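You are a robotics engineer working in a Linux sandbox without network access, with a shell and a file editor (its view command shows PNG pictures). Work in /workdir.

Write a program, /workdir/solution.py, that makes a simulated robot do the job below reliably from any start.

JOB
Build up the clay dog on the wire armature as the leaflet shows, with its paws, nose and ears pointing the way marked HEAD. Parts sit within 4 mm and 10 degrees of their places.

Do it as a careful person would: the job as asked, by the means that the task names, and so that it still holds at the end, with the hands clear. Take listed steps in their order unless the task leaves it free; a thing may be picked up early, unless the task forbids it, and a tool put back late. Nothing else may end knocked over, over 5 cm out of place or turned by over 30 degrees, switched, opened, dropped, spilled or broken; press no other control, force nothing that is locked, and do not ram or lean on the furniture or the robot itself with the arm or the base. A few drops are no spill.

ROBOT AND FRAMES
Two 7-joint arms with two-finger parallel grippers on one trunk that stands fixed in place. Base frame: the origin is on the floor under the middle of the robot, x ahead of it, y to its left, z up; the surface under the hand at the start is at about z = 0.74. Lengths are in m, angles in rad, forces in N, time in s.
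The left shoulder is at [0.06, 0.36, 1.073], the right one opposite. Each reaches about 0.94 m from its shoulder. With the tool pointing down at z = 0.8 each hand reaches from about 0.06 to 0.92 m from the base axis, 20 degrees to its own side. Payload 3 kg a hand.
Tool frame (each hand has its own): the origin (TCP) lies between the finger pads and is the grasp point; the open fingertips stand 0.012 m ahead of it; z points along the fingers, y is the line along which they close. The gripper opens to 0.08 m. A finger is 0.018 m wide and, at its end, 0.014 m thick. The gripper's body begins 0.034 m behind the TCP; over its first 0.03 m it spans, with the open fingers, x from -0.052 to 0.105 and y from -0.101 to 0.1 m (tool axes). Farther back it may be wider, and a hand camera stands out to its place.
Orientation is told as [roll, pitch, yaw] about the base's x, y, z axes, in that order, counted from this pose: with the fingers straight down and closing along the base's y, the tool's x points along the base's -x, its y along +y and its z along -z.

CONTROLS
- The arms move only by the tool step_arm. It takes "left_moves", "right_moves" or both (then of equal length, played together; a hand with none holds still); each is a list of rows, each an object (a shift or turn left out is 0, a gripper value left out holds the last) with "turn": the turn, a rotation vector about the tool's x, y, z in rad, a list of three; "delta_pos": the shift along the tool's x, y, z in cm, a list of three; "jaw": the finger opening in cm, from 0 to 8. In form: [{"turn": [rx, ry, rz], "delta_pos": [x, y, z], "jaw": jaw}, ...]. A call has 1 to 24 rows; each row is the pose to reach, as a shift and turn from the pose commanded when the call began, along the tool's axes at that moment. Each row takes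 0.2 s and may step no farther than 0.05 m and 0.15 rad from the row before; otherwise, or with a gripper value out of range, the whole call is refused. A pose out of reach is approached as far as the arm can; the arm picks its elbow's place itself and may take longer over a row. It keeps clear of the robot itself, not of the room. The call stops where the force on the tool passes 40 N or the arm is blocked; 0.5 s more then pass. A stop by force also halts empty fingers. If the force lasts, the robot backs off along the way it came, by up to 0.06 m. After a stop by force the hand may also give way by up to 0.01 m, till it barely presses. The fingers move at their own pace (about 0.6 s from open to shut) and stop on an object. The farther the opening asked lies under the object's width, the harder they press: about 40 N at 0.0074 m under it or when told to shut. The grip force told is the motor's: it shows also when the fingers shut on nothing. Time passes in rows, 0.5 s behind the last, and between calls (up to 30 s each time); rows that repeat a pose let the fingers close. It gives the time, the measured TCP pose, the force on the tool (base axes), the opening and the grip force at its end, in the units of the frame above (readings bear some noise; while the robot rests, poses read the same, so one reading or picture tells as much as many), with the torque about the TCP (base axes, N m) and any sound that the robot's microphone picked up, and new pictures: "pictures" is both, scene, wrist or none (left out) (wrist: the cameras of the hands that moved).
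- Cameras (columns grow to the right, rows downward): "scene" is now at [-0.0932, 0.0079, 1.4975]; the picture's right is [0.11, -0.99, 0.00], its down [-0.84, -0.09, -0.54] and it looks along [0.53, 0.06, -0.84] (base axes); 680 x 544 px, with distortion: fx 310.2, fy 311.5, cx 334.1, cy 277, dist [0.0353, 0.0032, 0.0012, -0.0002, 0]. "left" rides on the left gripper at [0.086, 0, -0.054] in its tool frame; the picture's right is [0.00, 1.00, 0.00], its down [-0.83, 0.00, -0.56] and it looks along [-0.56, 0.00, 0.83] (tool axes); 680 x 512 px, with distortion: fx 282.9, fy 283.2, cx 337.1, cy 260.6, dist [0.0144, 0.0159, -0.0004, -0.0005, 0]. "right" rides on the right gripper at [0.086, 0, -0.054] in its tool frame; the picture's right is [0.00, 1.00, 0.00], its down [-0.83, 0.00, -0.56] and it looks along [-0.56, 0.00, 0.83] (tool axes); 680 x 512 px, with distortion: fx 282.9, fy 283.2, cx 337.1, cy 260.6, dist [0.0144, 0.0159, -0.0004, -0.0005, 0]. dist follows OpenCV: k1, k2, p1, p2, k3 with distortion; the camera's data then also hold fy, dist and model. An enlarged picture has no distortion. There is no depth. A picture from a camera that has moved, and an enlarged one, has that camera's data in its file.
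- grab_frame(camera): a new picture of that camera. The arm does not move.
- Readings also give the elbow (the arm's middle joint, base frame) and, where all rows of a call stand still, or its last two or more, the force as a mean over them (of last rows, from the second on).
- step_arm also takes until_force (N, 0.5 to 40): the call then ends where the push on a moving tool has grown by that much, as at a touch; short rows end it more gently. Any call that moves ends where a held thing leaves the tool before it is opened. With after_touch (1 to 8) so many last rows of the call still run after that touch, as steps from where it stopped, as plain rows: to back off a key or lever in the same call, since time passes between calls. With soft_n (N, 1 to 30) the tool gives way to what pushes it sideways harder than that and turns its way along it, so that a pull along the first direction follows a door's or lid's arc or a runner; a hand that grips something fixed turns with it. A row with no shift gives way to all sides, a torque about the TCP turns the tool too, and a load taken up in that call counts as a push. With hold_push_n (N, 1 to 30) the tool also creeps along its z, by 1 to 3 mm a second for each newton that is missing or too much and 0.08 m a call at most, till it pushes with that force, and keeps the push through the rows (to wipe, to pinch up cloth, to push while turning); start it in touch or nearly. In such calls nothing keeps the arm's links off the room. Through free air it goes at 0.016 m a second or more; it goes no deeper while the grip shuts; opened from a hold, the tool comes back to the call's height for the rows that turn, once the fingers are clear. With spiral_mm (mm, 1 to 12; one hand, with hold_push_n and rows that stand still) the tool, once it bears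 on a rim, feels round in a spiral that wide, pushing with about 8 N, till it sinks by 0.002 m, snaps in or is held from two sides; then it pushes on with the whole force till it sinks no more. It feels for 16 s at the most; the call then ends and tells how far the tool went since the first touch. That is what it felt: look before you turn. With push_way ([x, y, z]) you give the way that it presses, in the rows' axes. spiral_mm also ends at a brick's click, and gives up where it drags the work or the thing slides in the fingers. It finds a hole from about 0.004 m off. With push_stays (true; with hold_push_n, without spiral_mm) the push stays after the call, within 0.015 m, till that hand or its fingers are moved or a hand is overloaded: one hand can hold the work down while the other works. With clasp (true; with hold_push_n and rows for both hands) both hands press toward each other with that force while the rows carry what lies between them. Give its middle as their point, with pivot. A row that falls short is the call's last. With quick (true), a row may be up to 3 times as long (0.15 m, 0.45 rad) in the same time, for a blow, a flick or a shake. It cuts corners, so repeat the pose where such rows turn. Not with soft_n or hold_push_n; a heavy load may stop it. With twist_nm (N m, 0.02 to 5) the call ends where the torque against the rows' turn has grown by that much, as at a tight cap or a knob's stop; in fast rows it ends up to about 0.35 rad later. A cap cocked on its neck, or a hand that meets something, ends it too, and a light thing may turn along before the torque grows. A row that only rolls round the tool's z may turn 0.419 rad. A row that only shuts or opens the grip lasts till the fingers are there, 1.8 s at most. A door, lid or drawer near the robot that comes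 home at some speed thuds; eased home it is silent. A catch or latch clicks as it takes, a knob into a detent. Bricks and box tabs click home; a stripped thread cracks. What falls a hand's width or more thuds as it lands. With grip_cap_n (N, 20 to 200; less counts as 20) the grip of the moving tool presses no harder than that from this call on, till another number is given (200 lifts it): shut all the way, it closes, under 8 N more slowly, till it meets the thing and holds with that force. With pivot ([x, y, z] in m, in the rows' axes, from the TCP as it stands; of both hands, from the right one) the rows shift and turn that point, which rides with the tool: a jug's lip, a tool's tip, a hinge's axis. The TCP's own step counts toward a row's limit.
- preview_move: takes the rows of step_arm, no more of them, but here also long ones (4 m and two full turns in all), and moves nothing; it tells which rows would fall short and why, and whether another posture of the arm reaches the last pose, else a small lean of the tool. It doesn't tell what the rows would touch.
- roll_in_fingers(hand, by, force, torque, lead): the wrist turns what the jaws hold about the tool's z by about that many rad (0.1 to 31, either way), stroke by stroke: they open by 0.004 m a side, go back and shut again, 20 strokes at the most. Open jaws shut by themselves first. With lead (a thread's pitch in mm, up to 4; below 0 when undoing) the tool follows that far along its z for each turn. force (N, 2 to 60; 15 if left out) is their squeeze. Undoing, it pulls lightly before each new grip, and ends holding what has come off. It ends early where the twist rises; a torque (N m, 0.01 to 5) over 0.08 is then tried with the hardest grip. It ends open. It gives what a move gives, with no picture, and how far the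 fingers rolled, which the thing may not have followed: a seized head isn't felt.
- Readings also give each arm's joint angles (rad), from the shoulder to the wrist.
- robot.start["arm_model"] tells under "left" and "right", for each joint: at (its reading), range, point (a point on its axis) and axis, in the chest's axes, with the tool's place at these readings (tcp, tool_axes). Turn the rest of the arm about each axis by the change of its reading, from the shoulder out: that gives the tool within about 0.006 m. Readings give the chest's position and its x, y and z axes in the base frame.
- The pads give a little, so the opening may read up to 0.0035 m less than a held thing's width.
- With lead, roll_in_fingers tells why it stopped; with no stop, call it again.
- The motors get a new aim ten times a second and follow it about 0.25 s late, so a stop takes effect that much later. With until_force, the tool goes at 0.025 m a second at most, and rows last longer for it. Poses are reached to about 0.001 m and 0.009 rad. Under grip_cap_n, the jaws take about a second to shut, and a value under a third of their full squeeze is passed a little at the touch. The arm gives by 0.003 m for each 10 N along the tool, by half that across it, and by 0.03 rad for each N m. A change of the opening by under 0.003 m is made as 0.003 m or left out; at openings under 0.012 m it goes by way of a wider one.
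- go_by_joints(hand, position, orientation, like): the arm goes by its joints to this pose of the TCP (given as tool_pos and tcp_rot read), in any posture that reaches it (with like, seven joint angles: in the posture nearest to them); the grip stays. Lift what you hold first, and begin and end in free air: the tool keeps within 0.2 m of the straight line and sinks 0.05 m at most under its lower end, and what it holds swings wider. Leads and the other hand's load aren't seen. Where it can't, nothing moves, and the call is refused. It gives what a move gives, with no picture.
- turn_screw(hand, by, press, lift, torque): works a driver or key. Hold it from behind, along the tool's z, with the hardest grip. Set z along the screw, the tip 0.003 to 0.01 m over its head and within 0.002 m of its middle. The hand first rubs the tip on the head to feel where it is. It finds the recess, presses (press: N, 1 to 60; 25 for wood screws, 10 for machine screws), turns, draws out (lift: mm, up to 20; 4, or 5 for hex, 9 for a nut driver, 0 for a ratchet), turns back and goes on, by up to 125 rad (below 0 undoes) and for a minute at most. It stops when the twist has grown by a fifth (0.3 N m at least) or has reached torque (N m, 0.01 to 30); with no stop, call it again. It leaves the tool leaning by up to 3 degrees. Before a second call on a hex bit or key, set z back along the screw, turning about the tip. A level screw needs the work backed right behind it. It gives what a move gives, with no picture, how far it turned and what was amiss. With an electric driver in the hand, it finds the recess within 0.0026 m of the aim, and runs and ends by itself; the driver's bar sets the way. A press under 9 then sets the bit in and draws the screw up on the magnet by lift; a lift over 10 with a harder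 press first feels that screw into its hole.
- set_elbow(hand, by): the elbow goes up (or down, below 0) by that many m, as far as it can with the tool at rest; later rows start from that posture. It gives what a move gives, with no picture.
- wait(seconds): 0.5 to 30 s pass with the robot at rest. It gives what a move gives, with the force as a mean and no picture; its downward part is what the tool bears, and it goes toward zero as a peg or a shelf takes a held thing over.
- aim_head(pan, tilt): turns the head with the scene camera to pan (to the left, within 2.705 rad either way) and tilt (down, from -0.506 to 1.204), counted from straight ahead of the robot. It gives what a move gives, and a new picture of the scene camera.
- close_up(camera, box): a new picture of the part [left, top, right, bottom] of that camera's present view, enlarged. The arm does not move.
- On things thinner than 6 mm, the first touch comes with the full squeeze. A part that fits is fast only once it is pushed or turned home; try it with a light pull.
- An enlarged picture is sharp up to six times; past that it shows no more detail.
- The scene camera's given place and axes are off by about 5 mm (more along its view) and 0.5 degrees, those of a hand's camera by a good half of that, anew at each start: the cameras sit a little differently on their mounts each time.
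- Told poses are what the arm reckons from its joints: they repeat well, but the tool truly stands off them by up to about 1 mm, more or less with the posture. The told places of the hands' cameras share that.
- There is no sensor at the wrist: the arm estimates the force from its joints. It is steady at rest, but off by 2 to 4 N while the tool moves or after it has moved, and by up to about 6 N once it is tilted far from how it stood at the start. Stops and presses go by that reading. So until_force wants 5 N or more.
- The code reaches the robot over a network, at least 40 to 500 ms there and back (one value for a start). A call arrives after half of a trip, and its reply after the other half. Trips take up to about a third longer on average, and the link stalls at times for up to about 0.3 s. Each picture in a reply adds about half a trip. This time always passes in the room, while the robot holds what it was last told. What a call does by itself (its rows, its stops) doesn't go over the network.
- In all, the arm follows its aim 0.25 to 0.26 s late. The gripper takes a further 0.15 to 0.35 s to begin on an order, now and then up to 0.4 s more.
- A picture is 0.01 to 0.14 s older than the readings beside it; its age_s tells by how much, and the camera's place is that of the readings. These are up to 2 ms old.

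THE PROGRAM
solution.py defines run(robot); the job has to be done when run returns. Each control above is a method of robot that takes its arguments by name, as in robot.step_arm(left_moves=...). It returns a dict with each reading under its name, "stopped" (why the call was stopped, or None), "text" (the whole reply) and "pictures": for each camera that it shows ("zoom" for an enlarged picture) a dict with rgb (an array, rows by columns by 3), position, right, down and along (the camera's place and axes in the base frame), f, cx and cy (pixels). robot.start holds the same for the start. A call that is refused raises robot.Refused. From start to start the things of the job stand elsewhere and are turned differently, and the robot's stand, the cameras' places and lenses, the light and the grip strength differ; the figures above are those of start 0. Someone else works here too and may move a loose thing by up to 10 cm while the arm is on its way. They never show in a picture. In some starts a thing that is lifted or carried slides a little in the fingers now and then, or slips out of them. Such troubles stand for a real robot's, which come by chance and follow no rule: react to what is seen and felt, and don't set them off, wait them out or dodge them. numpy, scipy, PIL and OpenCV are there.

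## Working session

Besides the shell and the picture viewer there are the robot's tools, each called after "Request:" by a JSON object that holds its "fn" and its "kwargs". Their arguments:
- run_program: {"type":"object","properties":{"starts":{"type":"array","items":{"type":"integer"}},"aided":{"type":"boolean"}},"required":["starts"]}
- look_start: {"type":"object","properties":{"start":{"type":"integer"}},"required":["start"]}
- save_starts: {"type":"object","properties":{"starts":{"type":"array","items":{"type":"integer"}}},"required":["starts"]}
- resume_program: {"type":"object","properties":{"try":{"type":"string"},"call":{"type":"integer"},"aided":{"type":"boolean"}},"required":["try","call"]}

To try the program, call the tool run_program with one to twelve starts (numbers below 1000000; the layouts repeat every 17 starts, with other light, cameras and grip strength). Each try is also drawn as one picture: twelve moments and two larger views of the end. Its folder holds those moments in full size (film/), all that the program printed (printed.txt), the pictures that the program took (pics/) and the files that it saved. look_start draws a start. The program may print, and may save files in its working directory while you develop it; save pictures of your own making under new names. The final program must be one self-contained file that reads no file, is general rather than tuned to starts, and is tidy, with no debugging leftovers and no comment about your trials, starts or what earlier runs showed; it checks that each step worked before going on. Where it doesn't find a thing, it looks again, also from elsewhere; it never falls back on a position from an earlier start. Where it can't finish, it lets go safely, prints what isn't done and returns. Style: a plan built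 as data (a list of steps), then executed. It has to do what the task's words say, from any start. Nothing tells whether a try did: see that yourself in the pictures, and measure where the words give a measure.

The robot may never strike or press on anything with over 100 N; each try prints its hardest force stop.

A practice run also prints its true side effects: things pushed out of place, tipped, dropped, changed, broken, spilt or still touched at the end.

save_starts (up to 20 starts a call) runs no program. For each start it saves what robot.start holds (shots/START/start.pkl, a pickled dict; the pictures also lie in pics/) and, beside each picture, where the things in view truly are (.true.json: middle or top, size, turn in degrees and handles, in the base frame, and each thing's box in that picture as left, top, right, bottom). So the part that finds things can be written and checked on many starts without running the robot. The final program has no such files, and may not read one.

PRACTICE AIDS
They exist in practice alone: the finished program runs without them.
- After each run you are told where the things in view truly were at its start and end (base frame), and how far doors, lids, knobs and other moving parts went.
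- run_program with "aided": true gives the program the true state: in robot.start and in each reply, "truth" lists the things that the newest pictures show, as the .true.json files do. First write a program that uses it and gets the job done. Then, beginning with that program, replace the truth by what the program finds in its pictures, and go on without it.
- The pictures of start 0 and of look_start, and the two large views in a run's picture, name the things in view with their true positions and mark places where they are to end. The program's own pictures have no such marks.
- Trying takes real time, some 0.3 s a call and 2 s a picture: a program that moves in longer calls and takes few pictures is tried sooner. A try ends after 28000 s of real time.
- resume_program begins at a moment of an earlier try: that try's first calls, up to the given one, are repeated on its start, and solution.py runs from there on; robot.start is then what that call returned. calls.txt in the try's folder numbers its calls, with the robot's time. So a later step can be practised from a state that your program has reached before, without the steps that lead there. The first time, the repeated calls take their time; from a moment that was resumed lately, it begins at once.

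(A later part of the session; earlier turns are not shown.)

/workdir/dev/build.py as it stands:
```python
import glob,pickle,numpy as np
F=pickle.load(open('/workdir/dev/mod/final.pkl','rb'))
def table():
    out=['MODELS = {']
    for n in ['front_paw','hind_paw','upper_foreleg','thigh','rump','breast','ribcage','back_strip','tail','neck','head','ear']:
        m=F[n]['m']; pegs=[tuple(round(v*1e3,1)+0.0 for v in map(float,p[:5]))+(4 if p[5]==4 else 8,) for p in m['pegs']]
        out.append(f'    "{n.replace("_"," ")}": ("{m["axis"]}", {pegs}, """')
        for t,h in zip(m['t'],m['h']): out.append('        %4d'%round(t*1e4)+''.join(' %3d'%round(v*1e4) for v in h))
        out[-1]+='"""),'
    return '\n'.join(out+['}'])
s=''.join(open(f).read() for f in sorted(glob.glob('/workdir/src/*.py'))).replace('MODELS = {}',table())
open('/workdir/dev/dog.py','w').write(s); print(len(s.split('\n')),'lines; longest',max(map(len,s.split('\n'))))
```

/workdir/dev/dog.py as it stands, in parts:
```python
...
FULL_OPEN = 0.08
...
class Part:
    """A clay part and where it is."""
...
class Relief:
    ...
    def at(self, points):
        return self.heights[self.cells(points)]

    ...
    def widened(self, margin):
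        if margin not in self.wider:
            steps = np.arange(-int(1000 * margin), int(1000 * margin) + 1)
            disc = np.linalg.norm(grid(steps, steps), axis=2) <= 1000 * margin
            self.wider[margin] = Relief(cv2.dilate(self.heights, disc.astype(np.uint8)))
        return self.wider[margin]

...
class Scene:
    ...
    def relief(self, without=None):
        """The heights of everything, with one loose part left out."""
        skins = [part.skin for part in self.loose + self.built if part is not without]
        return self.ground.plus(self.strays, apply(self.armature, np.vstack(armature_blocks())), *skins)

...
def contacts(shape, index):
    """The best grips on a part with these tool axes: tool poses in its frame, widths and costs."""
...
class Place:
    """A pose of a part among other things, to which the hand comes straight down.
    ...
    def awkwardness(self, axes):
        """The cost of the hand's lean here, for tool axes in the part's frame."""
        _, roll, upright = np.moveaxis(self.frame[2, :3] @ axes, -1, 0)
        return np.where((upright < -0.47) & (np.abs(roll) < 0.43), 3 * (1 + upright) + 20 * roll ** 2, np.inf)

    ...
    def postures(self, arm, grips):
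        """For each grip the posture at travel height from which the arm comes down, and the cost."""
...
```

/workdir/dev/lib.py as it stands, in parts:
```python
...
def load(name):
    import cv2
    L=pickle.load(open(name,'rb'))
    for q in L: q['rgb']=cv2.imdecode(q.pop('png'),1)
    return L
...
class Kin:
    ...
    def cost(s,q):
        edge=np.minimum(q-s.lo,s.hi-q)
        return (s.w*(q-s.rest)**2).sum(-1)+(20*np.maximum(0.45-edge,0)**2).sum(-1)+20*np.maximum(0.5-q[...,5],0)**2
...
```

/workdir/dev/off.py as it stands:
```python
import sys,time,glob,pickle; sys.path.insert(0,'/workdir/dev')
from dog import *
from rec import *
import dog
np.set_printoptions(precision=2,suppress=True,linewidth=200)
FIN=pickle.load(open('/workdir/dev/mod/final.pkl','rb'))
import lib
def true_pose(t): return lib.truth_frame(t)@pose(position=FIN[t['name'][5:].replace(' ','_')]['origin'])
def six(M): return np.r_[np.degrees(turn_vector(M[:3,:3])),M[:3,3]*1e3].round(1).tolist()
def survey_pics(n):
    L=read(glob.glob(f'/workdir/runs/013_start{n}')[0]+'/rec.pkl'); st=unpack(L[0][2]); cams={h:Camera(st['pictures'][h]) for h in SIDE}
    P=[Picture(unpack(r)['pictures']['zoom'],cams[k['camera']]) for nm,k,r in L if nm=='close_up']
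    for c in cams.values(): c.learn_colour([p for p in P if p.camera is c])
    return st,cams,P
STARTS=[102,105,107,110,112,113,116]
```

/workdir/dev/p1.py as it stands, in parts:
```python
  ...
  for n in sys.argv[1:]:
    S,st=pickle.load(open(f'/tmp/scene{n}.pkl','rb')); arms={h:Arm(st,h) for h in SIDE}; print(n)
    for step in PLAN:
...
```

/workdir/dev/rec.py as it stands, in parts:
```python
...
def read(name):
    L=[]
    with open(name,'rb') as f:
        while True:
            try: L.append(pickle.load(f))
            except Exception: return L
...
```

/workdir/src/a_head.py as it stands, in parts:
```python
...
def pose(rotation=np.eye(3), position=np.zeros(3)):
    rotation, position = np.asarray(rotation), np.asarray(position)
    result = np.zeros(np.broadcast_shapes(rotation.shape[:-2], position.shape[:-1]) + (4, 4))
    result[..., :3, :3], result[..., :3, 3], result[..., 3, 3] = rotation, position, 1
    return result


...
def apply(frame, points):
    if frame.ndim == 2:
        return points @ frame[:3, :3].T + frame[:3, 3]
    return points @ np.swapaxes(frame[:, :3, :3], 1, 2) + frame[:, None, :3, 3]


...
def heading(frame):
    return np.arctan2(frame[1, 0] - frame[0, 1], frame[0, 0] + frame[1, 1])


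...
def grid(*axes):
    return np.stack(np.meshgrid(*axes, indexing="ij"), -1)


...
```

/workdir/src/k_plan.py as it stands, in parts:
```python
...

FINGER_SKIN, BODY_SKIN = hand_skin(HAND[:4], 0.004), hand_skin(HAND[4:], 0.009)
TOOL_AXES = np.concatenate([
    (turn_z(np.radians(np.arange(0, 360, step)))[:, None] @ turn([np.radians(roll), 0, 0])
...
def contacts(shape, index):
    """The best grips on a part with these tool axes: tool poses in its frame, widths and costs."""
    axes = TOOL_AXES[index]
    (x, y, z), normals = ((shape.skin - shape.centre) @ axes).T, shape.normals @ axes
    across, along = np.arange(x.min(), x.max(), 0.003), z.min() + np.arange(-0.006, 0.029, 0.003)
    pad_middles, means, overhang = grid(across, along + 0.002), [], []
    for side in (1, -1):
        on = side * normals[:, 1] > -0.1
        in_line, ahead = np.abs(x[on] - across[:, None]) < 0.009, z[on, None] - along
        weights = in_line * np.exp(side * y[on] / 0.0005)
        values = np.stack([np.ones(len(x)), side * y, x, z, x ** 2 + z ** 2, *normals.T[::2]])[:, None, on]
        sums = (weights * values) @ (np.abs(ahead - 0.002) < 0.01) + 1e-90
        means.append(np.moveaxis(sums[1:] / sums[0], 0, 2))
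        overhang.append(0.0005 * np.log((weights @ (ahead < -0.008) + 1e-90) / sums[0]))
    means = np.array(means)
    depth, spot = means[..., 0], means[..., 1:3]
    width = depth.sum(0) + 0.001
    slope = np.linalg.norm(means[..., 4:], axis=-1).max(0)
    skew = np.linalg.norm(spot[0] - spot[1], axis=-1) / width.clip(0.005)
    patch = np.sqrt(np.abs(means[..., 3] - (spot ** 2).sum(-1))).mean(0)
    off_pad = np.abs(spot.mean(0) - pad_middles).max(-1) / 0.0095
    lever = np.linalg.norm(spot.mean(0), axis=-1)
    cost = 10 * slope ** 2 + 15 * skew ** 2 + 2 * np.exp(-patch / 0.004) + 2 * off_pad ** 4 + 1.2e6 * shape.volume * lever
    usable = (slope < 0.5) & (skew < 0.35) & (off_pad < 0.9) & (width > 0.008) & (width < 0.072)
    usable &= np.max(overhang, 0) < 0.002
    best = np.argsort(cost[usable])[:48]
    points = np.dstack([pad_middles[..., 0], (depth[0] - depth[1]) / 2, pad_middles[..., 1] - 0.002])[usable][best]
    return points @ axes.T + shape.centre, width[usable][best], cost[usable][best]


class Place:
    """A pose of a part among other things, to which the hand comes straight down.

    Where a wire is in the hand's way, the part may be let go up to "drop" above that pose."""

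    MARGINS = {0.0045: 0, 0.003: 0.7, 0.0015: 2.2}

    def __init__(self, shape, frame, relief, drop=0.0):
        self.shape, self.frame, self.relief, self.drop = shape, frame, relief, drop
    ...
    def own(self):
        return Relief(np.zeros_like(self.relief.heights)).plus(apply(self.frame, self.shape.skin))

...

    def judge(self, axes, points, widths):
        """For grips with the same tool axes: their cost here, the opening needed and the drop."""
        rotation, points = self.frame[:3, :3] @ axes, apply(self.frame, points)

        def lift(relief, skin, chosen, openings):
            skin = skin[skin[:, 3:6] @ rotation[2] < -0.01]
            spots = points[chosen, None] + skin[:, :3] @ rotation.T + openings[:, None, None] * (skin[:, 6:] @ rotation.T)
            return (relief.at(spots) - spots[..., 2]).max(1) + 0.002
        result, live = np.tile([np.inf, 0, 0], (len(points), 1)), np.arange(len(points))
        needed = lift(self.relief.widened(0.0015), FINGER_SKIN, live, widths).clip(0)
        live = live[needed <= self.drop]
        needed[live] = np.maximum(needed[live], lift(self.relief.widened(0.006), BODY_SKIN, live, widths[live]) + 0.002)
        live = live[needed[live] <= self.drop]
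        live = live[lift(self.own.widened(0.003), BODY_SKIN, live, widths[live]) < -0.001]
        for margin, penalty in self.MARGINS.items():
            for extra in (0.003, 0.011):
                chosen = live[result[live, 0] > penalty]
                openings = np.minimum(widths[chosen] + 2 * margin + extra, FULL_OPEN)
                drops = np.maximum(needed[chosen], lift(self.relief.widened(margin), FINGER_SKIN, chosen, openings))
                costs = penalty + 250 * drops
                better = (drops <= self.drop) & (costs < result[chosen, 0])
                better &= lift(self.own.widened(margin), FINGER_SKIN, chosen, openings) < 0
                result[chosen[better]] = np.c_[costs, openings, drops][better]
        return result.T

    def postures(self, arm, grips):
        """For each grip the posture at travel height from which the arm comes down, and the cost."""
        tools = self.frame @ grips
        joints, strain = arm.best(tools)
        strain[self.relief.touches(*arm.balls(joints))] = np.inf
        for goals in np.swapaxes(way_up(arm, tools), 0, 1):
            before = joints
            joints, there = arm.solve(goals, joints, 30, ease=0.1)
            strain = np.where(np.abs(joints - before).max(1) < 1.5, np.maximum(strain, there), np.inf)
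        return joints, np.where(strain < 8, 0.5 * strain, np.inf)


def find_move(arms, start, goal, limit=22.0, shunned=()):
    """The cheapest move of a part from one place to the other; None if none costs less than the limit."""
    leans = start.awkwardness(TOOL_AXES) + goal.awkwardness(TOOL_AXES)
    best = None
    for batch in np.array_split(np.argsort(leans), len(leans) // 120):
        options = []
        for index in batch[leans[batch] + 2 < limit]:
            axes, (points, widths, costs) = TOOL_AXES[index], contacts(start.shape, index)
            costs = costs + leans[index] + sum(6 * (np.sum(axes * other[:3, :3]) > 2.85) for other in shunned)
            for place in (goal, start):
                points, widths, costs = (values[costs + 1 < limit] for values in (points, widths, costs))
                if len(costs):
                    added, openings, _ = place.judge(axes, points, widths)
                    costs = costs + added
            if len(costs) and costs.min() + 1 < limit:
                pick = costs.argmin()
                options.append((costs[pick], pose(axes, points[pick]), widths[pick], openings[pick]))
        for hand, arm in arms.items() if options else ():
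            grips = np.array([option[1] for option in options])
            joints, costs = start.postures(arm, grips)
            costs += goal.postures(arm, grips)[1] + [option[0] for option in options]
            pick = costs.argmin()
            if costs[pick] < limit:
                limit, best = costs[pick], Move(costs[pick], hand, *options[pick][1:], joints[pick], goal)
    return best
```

```bash
cd /workdir && python3 - <<'E'
s=open('src/k_plan.py').read()
a=s.index("    def judge"); b=s.index("    def postures")
s=s[:a]+'''    def lift(self, relief, skin, axes, points, openings):
        """How much higher the hand would have to be for its skin to clear the relief by 2 mm."""
        rotation = self.frame[:3, :3] @ axes
        skin = skin[skin[:, 3:6] @ rotation[2] < -0.01]
        spots = apply(self.frame, points)[:, None] + skin[:, :3] @ rotation.T
        spots += openings[:, None, None] * (skin[:, 6:] @ rotation.T)
        return ((relief.at(spots) - spots[..., 2]).max(1) + 0.002).clip(0)

    def judge(self, axes, points, widths):
        """For grips with the same tool axes: their cost here, the opening needed and the drop."""
        result = np.tile([np.inf, 0, 0], (len(points), 1))
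        needed = np.maximum(self.lift(self.relief.widened(0.0015), FINGER_SKIN, axes, points, widths),
                            self.lift(self.relief.widened(0.006), BODY_SKIN + 0, axes, points, widths))
        live = (needed <= self.drop) & (self.lift(self.own.widened(0.003), BODY_SKIN, axes, points, widths) == 0)
        for margin, penalty in self.MARGINS.items():
            for extra in (0.003, 0.011):
                chosen = np.flatnonzero(live & (result[:, 0] > penalty + 250 * needed))
                openings = np.minimum(widths[chosen] + 2 * margin + extra, FULL_OPEN)
                fingers = (FINGER_SKIN, axes, points[chosen], openings)
                drops = np.maximum(needed[chosen], self.lift(self.relief.widened(margin), *fingers))
                costs = penalty + 250 * drops
                better = (drops <= self.drop) & (costs < result[chosen, 0])
                better &= self.lift(self.own.widened(margin), *fingers) == 0
                result[chosen[better]] = np.c_[costs, openings, drops][better]
        return result.T

'''.replace("BODY_SKIN + 0","BODY_SKIN")+s[b:]
a=s.index("            for place in (goal, start):"); b=s.index("        for hand, arm in arms.items() if")
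s=s[:a]+'''            least = costs.copy()
            for place in (goal, start):
                drops = place.lift(place.relief.widened(0.0015), ROUGH_SKIN, axes, points, widths)
                least += np.where(drops <= place.drop, 250 * drops, np.inf)
            kept = np.argsort(least)[:min(20, (least + 1 < limit).sum())]
            if len(kept):
                (there, _, _), (here, openings, _) = (place.judge(axes, points[kept], widths[kept])
                                                      for place in (goal, start))
                costs = costs[kept] + here + there
                pick = costs.argmin()
                if costs[pick] + 1 < limit:
                    options.append((costs[pick], pose(axes, points[kept][pick]), widths[kept][pick], openings[pick]))
'''+s[b:]
s=s.replace("TOOL_AXES = np.concatenate","ROUGH_SKIN = np.vstack([FINGER_SKIN[::5], BODY_SKIN[::11]])\nTOOL_AXES = np.concatenate")
a=s.index("    best = np.argsort(cost[usable])"); b=s.index("class Place")
s=s[:a]+'''    points = np.dstack([pad_middles[..., 0], (depth[0] - depth[1]) / 2, pad_middles[..., 1] - 0.002])[usable]
    return points @ axes.T + shape.centre, width[usable], cost[usable]


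'''+s[b:]
s=s.replace("    usable = (slope","    cost += 150 * (width - 0.058).clip(0) + 2.5 * (1 - np.minimum(cover, 1)) ** 2\n    usable = (slope")
s=s.replace("pad_middles, means, overhang = grid(across, along + 0.002), [], []","pad_middles, means, overhang, cover = grid(across, along + 0.002), [], [], 0")
s=s.replace('''        sums = (weights * values) @ (np.abs(ahead - 0.002) < 0.01) + 1e-90
''','''        on_pad = (np.abs(ahead - 0.002) < 0.01).astype(float)
        sums, cover = (weights * values) @ on_pad + 1e-90, cover + in_line * np.abs(normals[on, 1]) @ on_pad / 250
''')
open('src/k_plan.py','w').write(s)
E
python3 dev/build.py; cd dev; export OMP_NUM_THREADS=1 OPENBLAS_NUM_THREADS=1;(python3 p1.py 112 113 >/tmp/o2 & python3 p1.py 107 110; wait; cat /tmp/o2)
```

```text
1246 lines; longest 147
107
 front paw       0  1.9s 18.3 l w17 close150 at[ 2  3 57] | tilt-15 roll +0 az  -9 c0.0 drop0 | tilt-15 roll +0 az-150 c14.3 drop57
 front paw       0  2.7s 5.4 l w16 close37 at[ 2 -2 48] | tilt+45 roll -0 az  60 c0.0 drop0 | tilt+45 roll +0 az -37 c1.9 drop8
 hind paw       91  0.5s 7.6 l w25 close0 at[-5 10 43] | tilt-31 roll -2 az  -7 c0.0 drop0 | tilt+60 roll +0 az-180 c0.0 drop0
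 hind paw        0  4.4s 8.7 l w24 close158 at[-8 -8 49] | tilt+30 roll +0 az -18 c0.0 drop0 | tilt+30 roll +0 az  23 c4.5 drop18
 upper foreleg   0  1.9s 3.3 l w31 close172 at[-2 -2 51] | tilt -0 roll -0 az  75 c0.0 drop0 | tilt +0 roll +0 az   8 c1.4 drop6
 upper foreleg   0  1.5s 3.2 l w31 close7 at[-1 -5 49] | tilt+15 roll +0 az -45 c0.0 drop0 | tilt+15 roll +0 az  -7 c1.2 drop5
 thigh          82  0.6s 6.7 l w41 close7 at[ 3  7 49] | tilt+52 roll -3 az 174 c0.0 drop0 | tilt-30 roll +0 az  -7 c0.0 drop0
 thigh         180  0.0s None
 rump            1  1.6s 1.9 l w56 close0 at[-1  0 33] | tilt+14 roll -0 az  18 c0.0 drop0 | tilt+15 roll +0 az-180 c0.0 drop0
 breast          1  2.4s 3.2 l w49 close90 at[-5  0 41] | tilt+15 roll +0 az  39 c0.0 drop0 | tilt+15 roll +0 az  90 c0.0 drop0
 ribcage         1  1.2s 1.9 l w48 close90 at[-4  0 39] | tilt-14 roll -0 az  -4 c0.0 drop0 | tilt-15 roll +0 az  90 c0.0 drop0
 back strip      3  3.4s None
 tail            0  1.1s 1.4 l w11 close97 at[-5  0 38] | tilt -0 roll -0 az -26 c0.0 drop0 | tilt +0 roll +0 az  83 c0.0 drop0
 neck            1  1.6s 1.9 l w33 close82 at[ 9  0 33] | tilt+16 roll +0 az  -3 c0.0 drop0 | tilt+15 roll +0 az -82 c0.0 drop0
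 head            1  1.5s 1.8 l w36 close82 at[-1  0 26] | tilt+15 roll -1 az -35 c0.0 drop0 | tilt+15 roll +0 az  98 c0.0 drop0
 ear             1  1.3s 1.2 l w15 close128 at[ 3  3 14] | tilt -0 roll +1 az  91 c0.0 drop0 | tilt +0 roll +0 az  53 c0.0 drop0
 ear             0  0.4s 2.8 l w16 close38 at[ 3 -3 14] | tilt -0 roll -0 az  17 c0.0 drop0 | tilt +0 roll +0 az 143 c0.0 drop0
110
 front paw       0  3.5s None
 front paw       0  2.0s 16.4 l w16 close75 at[ 9 -2 50] | tilt-30 roll -0 az-157 c0.0 drop0 | tilt-30 roll +0 az 105 c12.0 drop39
 hind paw        0  5.2s 16.2 l w25 close172 at[-4  1 53] | tilt +0 roll -0 az  29 c0.0 drop0 | tilt +0 roll +0 az   8 c13.7 drop55
 hind paw        0  6.1s None
 upper foreleg   0  2.0s 3.7 l w31 close172 at[-2 -2 48] | tilt -0 roll +0 az  49 c0.0 drop0 | tilt +0 roll +0 az   8 c2.2 drop9
 upper foreleg   0  1.6s 3.5 l w31 close7 at[-1 -2 50] | tilt +0 roll -0 az -84 c0.0 drop0 | tilt +0 roll +0 az  -7 c1.4 drop6
 thigh           0  1.7s 3.2 l w41 close180 at[ 4  0 52] | tilt +0 roll +0 az 170 c0.0 drop0 | tilt +0 roll +0 az   0 c0.4 drop2
 thigh           0  9.6s None
 rump            0  0.8s 1.4 l w48 close75 at[ 3  0 30] | tilt-15 roll -0 az  27 c0.0 drop0 | tilt-15 roll +0 az 105 c0.0 drop0
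 breast          0  2.6s 3.4 l w49 close90 at[-5  0 41] | tilt+15 roll +0 az -15 c0.0 drop0 | tilt+15 roll +0 az  90 c0.0 drop0
 ribcage         1  1.4s 2.7 l w47 close90 at[-10   0  44] | tilt +0 roll +1 az 158 c0.0 drop0 | tilt +0 roll +0 az  90 c0.0 drop0
 back strip      8  0.7s 2.4 l w27 close90 at[ 4  0 15] | tilt+21 roll -5 az -49 c0.0 drop0 | tilt+15 roll +0 az  90 c0.0 drop0
 tail            0  4.7s 8.1 l w9 close45 at[-6  1 56] | tilt-15 roll+15 az 135 c0.0 drop0 | tilt-15 roll+15 az 135 c0.0 drop0
 neck            0  1.8s 2.1 l w33 close105 at[ 9  0 36] | tilt-15 roll +0 az 134 c0.0 drop0 | tilt-15 roll +0 az  75 c0.0 drop0
 head           95  0.4s 12.0 l w40 close30 at[-5 14 15] | tilt+60 roll+17 az -79 c0.0 drop0 | tilt-30 roll-15 az -30 c0.7 drop0
 ear             1  1.5s 2.3 l w15 close142 at[-2 -2 17] | tilt+15 roll +1 az  19 c0.0 drop0 | tilt+15 roll +0 az  38 c0.0 drop0
 ear             1  1.0s None
112
 front paw       0  4.4s 8.9 l w18 close0 at[ 0  8 51] | tilt+30 roll +0 az  54 c0.0 drop0 | tilt+30 roll +0 az-180 c4.0 drop16
 front paw       0  2.5s 3.8 l w17 close7 at[ 0  0 50] | tilt+45 roll -0 az  75 c0.0 drop0 | tilt+45 roll +0 az  -7 c0.0 drop0
 hind paw        0  2.5s 4.9 l w16 close75 at[-13   3  46] | tilt+30 roll -0 az 101 c0.0 drop0 | tilt+30 roll +0 az 105 c1.5 drop6
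 hind paw        0  5.7s 15.2 l w16 close67 at[ 9 -4 55] | tilt-30 roll -0 az 132 c0.0 drop0 | tilt-30 roll +0 az 113 c10.3 drop41
 upper foreleg   0  2.1s 4.3 l w24 close128 at[ 4  4 48] | tilt +0 roll +0 az 136 c0.0 drop0 | tilt +0 roll +0 az  53 c2.2 drop9
 upper foreleg   0  1.5s 3.3 l w31 close7 at[-1 -5 49] | tilt+15 roll -0 az  99 c0.0 drop0 | tilt+15 roll +0 az  -7 c1.2 drop5
 thigh           0  9.2s None
 thigh           0  1.3s 3.2 l w41 close0 at[ 4  0 52] | tilt -0 roll -0 az  73 c0.0 drop0 | tilt +0 roll +0 az-180 c0.4 drop2
 rump            0  1.5s 1.5 l w48 close75 at[ 3  0 30] | tilt-15 roll -0 az  17 c0.0 drop0 | tilt-15 roll +0 az 105 c0.0 drop0
 breast          0  2.9s 4.1 l w61 close180 at[ 5 -2 44] | tilt -0 roll -0 az 150 c0.0 drop0 | tilt +0 roll +0 az   0 c0.0 drop0
 ribcage         1  5.1s 5.5 l w48 close90 at[-10  -3  42] | tilt+16 roll-15 az-137 c0.0 drop0 | tilt+15 roll-15 az  90 c0.0 drop0
 back strip      1  2.4s None
 tail            0  0.6s 1.6 l w11 close97 at[-5  0 38] | tilt -0 roll -0 az-131 c0.0 drop0 | tilt +0 roll +0 az  83 c0.0 drop0
 neck            0  1.5s 1.8 l w33 close82 at[ 7  0 31] | tilt+15 roll +0 az -85 c0.0 drop0 | tilt+15 roll +0 az  98 c0.0 drop0
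 head            1  1.7s 2.2 l w39 close60 at[-1  2 18] | tilt+15 roll +1 az -20 c0.0 drop0 | tilt+15 roll +0 az 120 c0.0 drop0
 ear             1  1.4s 1.8 l w15 close128 at[ 0  0 18] | tilt+15 roll -1 az -49 c0.0 drop0 | tilt+15 roll +0 az  53 c0.0 drop0
 ear             1  0.9s 6.0 l w12 close52 at[ 3 -2 25] | tilt-15 roll +0 az  28 c0.0 drop0 | tilt-15 roll +0 az -52 c0.7 drop0
113
 front paw       0  3.7s 7.1 l w17 close0 at[ 0  1 50] | tilt+45 roll +0 az -75 c0.0 drop0 | tilt+45 roll +0 az-180 c0.7 drop0
 front paw       0  3.0s 7.9 l w16 close60 at[ 8 -5 47] | tilt+30 roll -0 az 172 c0.0 drop0 | tilt+30 roll +0 az -60 c3.4 drop14
 hind paw        0  2.7s 5.0 l w16 close75 at[-13   3  46] | tilt+30 roll -0 az -51 c0.0 drop0 | tilt+30 roll +0 az 105 c1.5 drop6
 hind paw        0  4.1s 10.3 l w16 close82 at[-12   1  50] | tilt+30 roll -0 az  88 c0.0 drop0 | tilt+30 roll +0 az  98 c7.3 drop20
 upper foreleg   0  1.7s 3.7 l w31 close180 at[-1  4 48] | tilt -0 roll +0 az 129 c0.0 drop0 | tilt +0 roll +0 az   0 c2.2 drop9
 upper foreleg   0  1.7s 3.7 l w31 close7 at[-1 -5 49] | tilt+15 roll +0 az -71 c0.0 drop0 | tilt+15 roll +0 az  -7 c1.2 drop5
 thigh          87  0.2s None
 thigh           0  1.5s 4.9 l w30 close38 at[11 -6 52] | tilt -0 roll -0 az  51 c0.0 drop0 | tilt +0 roll +0 az 143 c0.4 drop2
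 rump            0  3.1s 3.6 l w58 close22 at[ 0  6 30] | tilt+30 roll -0 az-134 c0.0 drop0 | tilt+30 roll +0 az 158 c0.0 drop0
 breast          1  2.3s 3.8 l w48 close90 at[-1  0 44] | tilt +1 roll +0 az  27 c0.0 drop0 | tilt +0 roll +0 az  90 c0.0 drop0
 ribcage         2  6.2s None
 back strip      1  3.6s None
 tail            1  1.1s 1.2 l w11 close97 at[-5  0 38] | tilt -0 roll -1 az  52 c0.0 drop0 | tilt +0 roll +0 az  83 c0.0 drop0
 neck           19  1.4s 1.7 l w33 close82 at[11  0 33] | tilt +4 roll +5 az -99 c0.0 drop0 | tilt-15 roll +0 az  98 c0.0 drop0
 head            1  1.5s 1.2 l w36 close90 at[ 3  0 17] | tilt -0 roll +1 az 178 c0.0 drop0 | tilt +0 roll +0 az  90 c0.0 drop0
 ear             1  1.4s 1.7 l w15 close128 at[ 3  3 14] | tilt +1 roll -1 az-174 c0.0 drop0 | tilt +0 roll +0 az  53 c0.0 drop0
 ear             1  0.6s 3.4 l w16 close23 at[ 3 -6 14] | tilt +1 roll +0 az   6 c0.7 drop0 | tilt +0 roll +0 az -22 c0.0 drop0
```

```bash
cd /workdir/dev; cat > p2.py <<'E'
from p1 import *
n,name,k=sys.argv[1],sys.argv[2].replace('_',' '),int(sys.argv[3])
S,st=pickle.load(open(f'/tmp/scene{n}.pkl','rb')); arms={h:Arm(st,h) for h in SIDE}
for step in PLAN:
  for i,seat in enumerate(step.seats):
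    F=S.armature@pose(position=np.array(seat)/1e3); p=[p for p in S.loose if p.shape.name==step.part][0]
    if step.part==name and i==k:
        rel=S.relief(p); a=Place(p.shape,p.frame,rel); b=Place(p.shape,F,rel,.06 if len(step.seats)>1 and not step.on else 0); print('at',p.centre,p.frame[2,:3],np.degrees(heading(p.frame)))
        leans=a.awkwardness(TOOL_AXES)+b.awkwardness(TOOL_AXES); c=np.zeros(6); mins=[]
        for j in np.flatnonzero(leans<5):
            P,W,C=contacts(p.shape,j)
            if not len(P): continue
            ja,jb=a.judge(TOOL_AXES[j],P,W)[0],b.judge(TOOL_AXES[j],P,W)[0]; c+=[1,len(P),np.isfinite(ja).sum(),np.isfinite(jb).sum(),np.isfinite(ja+jb).sum(),0]
            mins.append([pl.lift(pl.relief.widened(.0015),FINGER_SKIN,TOOL_AXES[j],P,W).min() for pl in (a,b)])
            if np.isfinite(ja+jb).any():
                q=np.argmin(ja+jb+C); g=pose(TOOL_AXES[j],P[q])[None]; c[5]+=1
                if c[5]<8: print(round(leans[j],1),P[q]*1e3,C[q],ja[q],jb[q],[[float(pl.postures(arm,g)[1][0].round(1)) for pl in (a,b)] for arm in arms.values()])
        print('axes, grips, free pick, free seat, both',c,np.min(mins,0)*1e3); sys.exit()
    S.loose.remove(p); S.built.append(Part(p.shape,F))
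E
for a in "112 back_strip 0" "112 thigh 0" "113 ribcage 0" "110 ear 1" "110 thigh 1"; do python3 p2.py $a; done
```

```text
at [ 0.72 -0.32  0.75] [-0.01 -0.01  1.  ] -54.83040118735284
0.2 [-27.14  -0.98  16.03] 5.279781026844098 0.7 0.0 [[inf, inf], [inf, inf]]
0.2 [-26.78  -0.92  16.12] 5.2675292801411615 0.7 0.0 [[inf, 0.2], [inf, inf]]
0.8 [-11.51  -0.28  17.44] 2.684763076637111 0.0 0.0 [[inf, 0.3], [inf, inf]]
0.8 [-14.8   -0.52  18.55] 4.87177164143821 0.0 0.0 [[inf, 0.3], [inf, inf]]
0.8 [16.84  0.4  17.58] 4.954002883773385 0.0 0.0 [[inf, 0.3], [inf, inf]]
axes, grips, free pick, free seat, both [  228. 16510.    21.  1716.    20.     5.] [0. 0.]
at [ 0.6  -0.41  0.77] [0.   0.01 1.  ] -120.70053726990506
0.0 [18.7   0.56 52.3 ] 3.358141447094097 0.0 0.4000013113021612 [[inf, inf], [inf, inf]]
0.2 [18.96  0.12 44.14] 2.5249145553768235 0.0 0.0 [[inf, inf], [inf, inf]]
0.8 [20.16  0.48 50.88] 3.6208381342931015 0.0 0.8281519166100644 [[inf, 1.7], [inf, inf]]
1.8 [22.6   0.55 45.36] 3.3167990031000776 0.0 5.810236374967165 [[inf, 1.2], [inf, inf]]
3.0 [20.61  0.55 47.26] 3.376368351123702 0.0 9.460719650141252 [[inf, inf], [inf, inf]]
1.8 [15.73  0.5  56.47] 5.047700415759941 0.0 8.373014172927046 [[inf, inf], [inf, inf]]
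0.8 [24.95  0.56 45.75] 4.651980051919816 0.0 6.651460757127276 [[inf, inf], [inf, inf]]
axes, grips, free pick, free seat, both [  768. 43249. 28747. 33410. 24992.   654.] [0. 0.]
at [ 0.75 -0.08  0.77] [ 0.02 -0.03  1.  ] 77.92074060669327
0.0 [-36.    -0.25  59.3 ] 9.17219624206279 0.0 0.0 [[inf, inf], [inf, inf]]
1.8 [-24.92  -0.09  62.45] 8.946679294922463 0.0 0.0 [[inf, inf], [inf, inf]]
0.9 [-30.51   0.43  42.82] 4.521787092921341 0.0 0.0 [[inf, inf], [inf, inf]]
0.3 [-37.36   0.54  42.39] 5.832272558041337 0.0 0.0 [[inf, inf], [inf, inf]]
0.0 [-28.64  -0.85  59.3 ] 7.951100563974053 0.0 0.0 [[inf, inf], [inf, inf]]
0.9 [-22.83  -0.89  43.6 ] 3.7591485782004894 0.0 0.0 [[inf, inf], [inf, inf]]
0.3 [-30.39  -1.66  44.18] 4.960854001010237 0.0 0.0 [[inf, inf], [inf, inf]]
axes, grips, free pick, free seat, both [  620. 36140.  6364.  6253.  1142.    97.] [0. 0.]
at [0.28 0.21 0.75] [-0.01  0.01  1.  ] -83.86821262822822
axes, grips, free pick, free seat, both [  768. 39883.     3.  4241.     0.     0.] [0. 0.]
at [ 0.55 -0.35  0.77] [ 0. -0.  1.] -16.533096549286604
0.0 [18.7   0.56 52.3 ] 3.358141447094097 0.0 2.7499996662139754 [[inf, inf], [inf, inf]]
0.2 [17.61  0.61 50.72] 3.107127790141712 0.0 3.6259791150027585 [[inf, inf], [inf, inf]]
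0.8 [20.16  0.48 50.88] 3.6208381342931015 0.0 3.8278229796664394 [[inf, 1.2], [inf, inf]]
1.8 [22.6   0.55 45.36] 3.3167990031000776 0.0 5.810236374967165 [[inf, 1.3], [inf, inf]]
3.0 [17.61  0.53 52.46] 3.823417707289424 0.0 9.280859288184534 [[inf, inf], [inf, inf]]
1.8 [15.73  0.5  56.47] 5.047700415759941 0.0 8.048923564883209 [[inf, inf], [inf, inf]]
0.8 [24.95  0.56 45.75] 4.651980051919816 0.0 6.651460757127276 [[inf, inf], [inf, inf]]
axes, grips, free pick, free seat, both [  768. 43249. 30236. 33276. 26668.   699.] [0. 0.]
```

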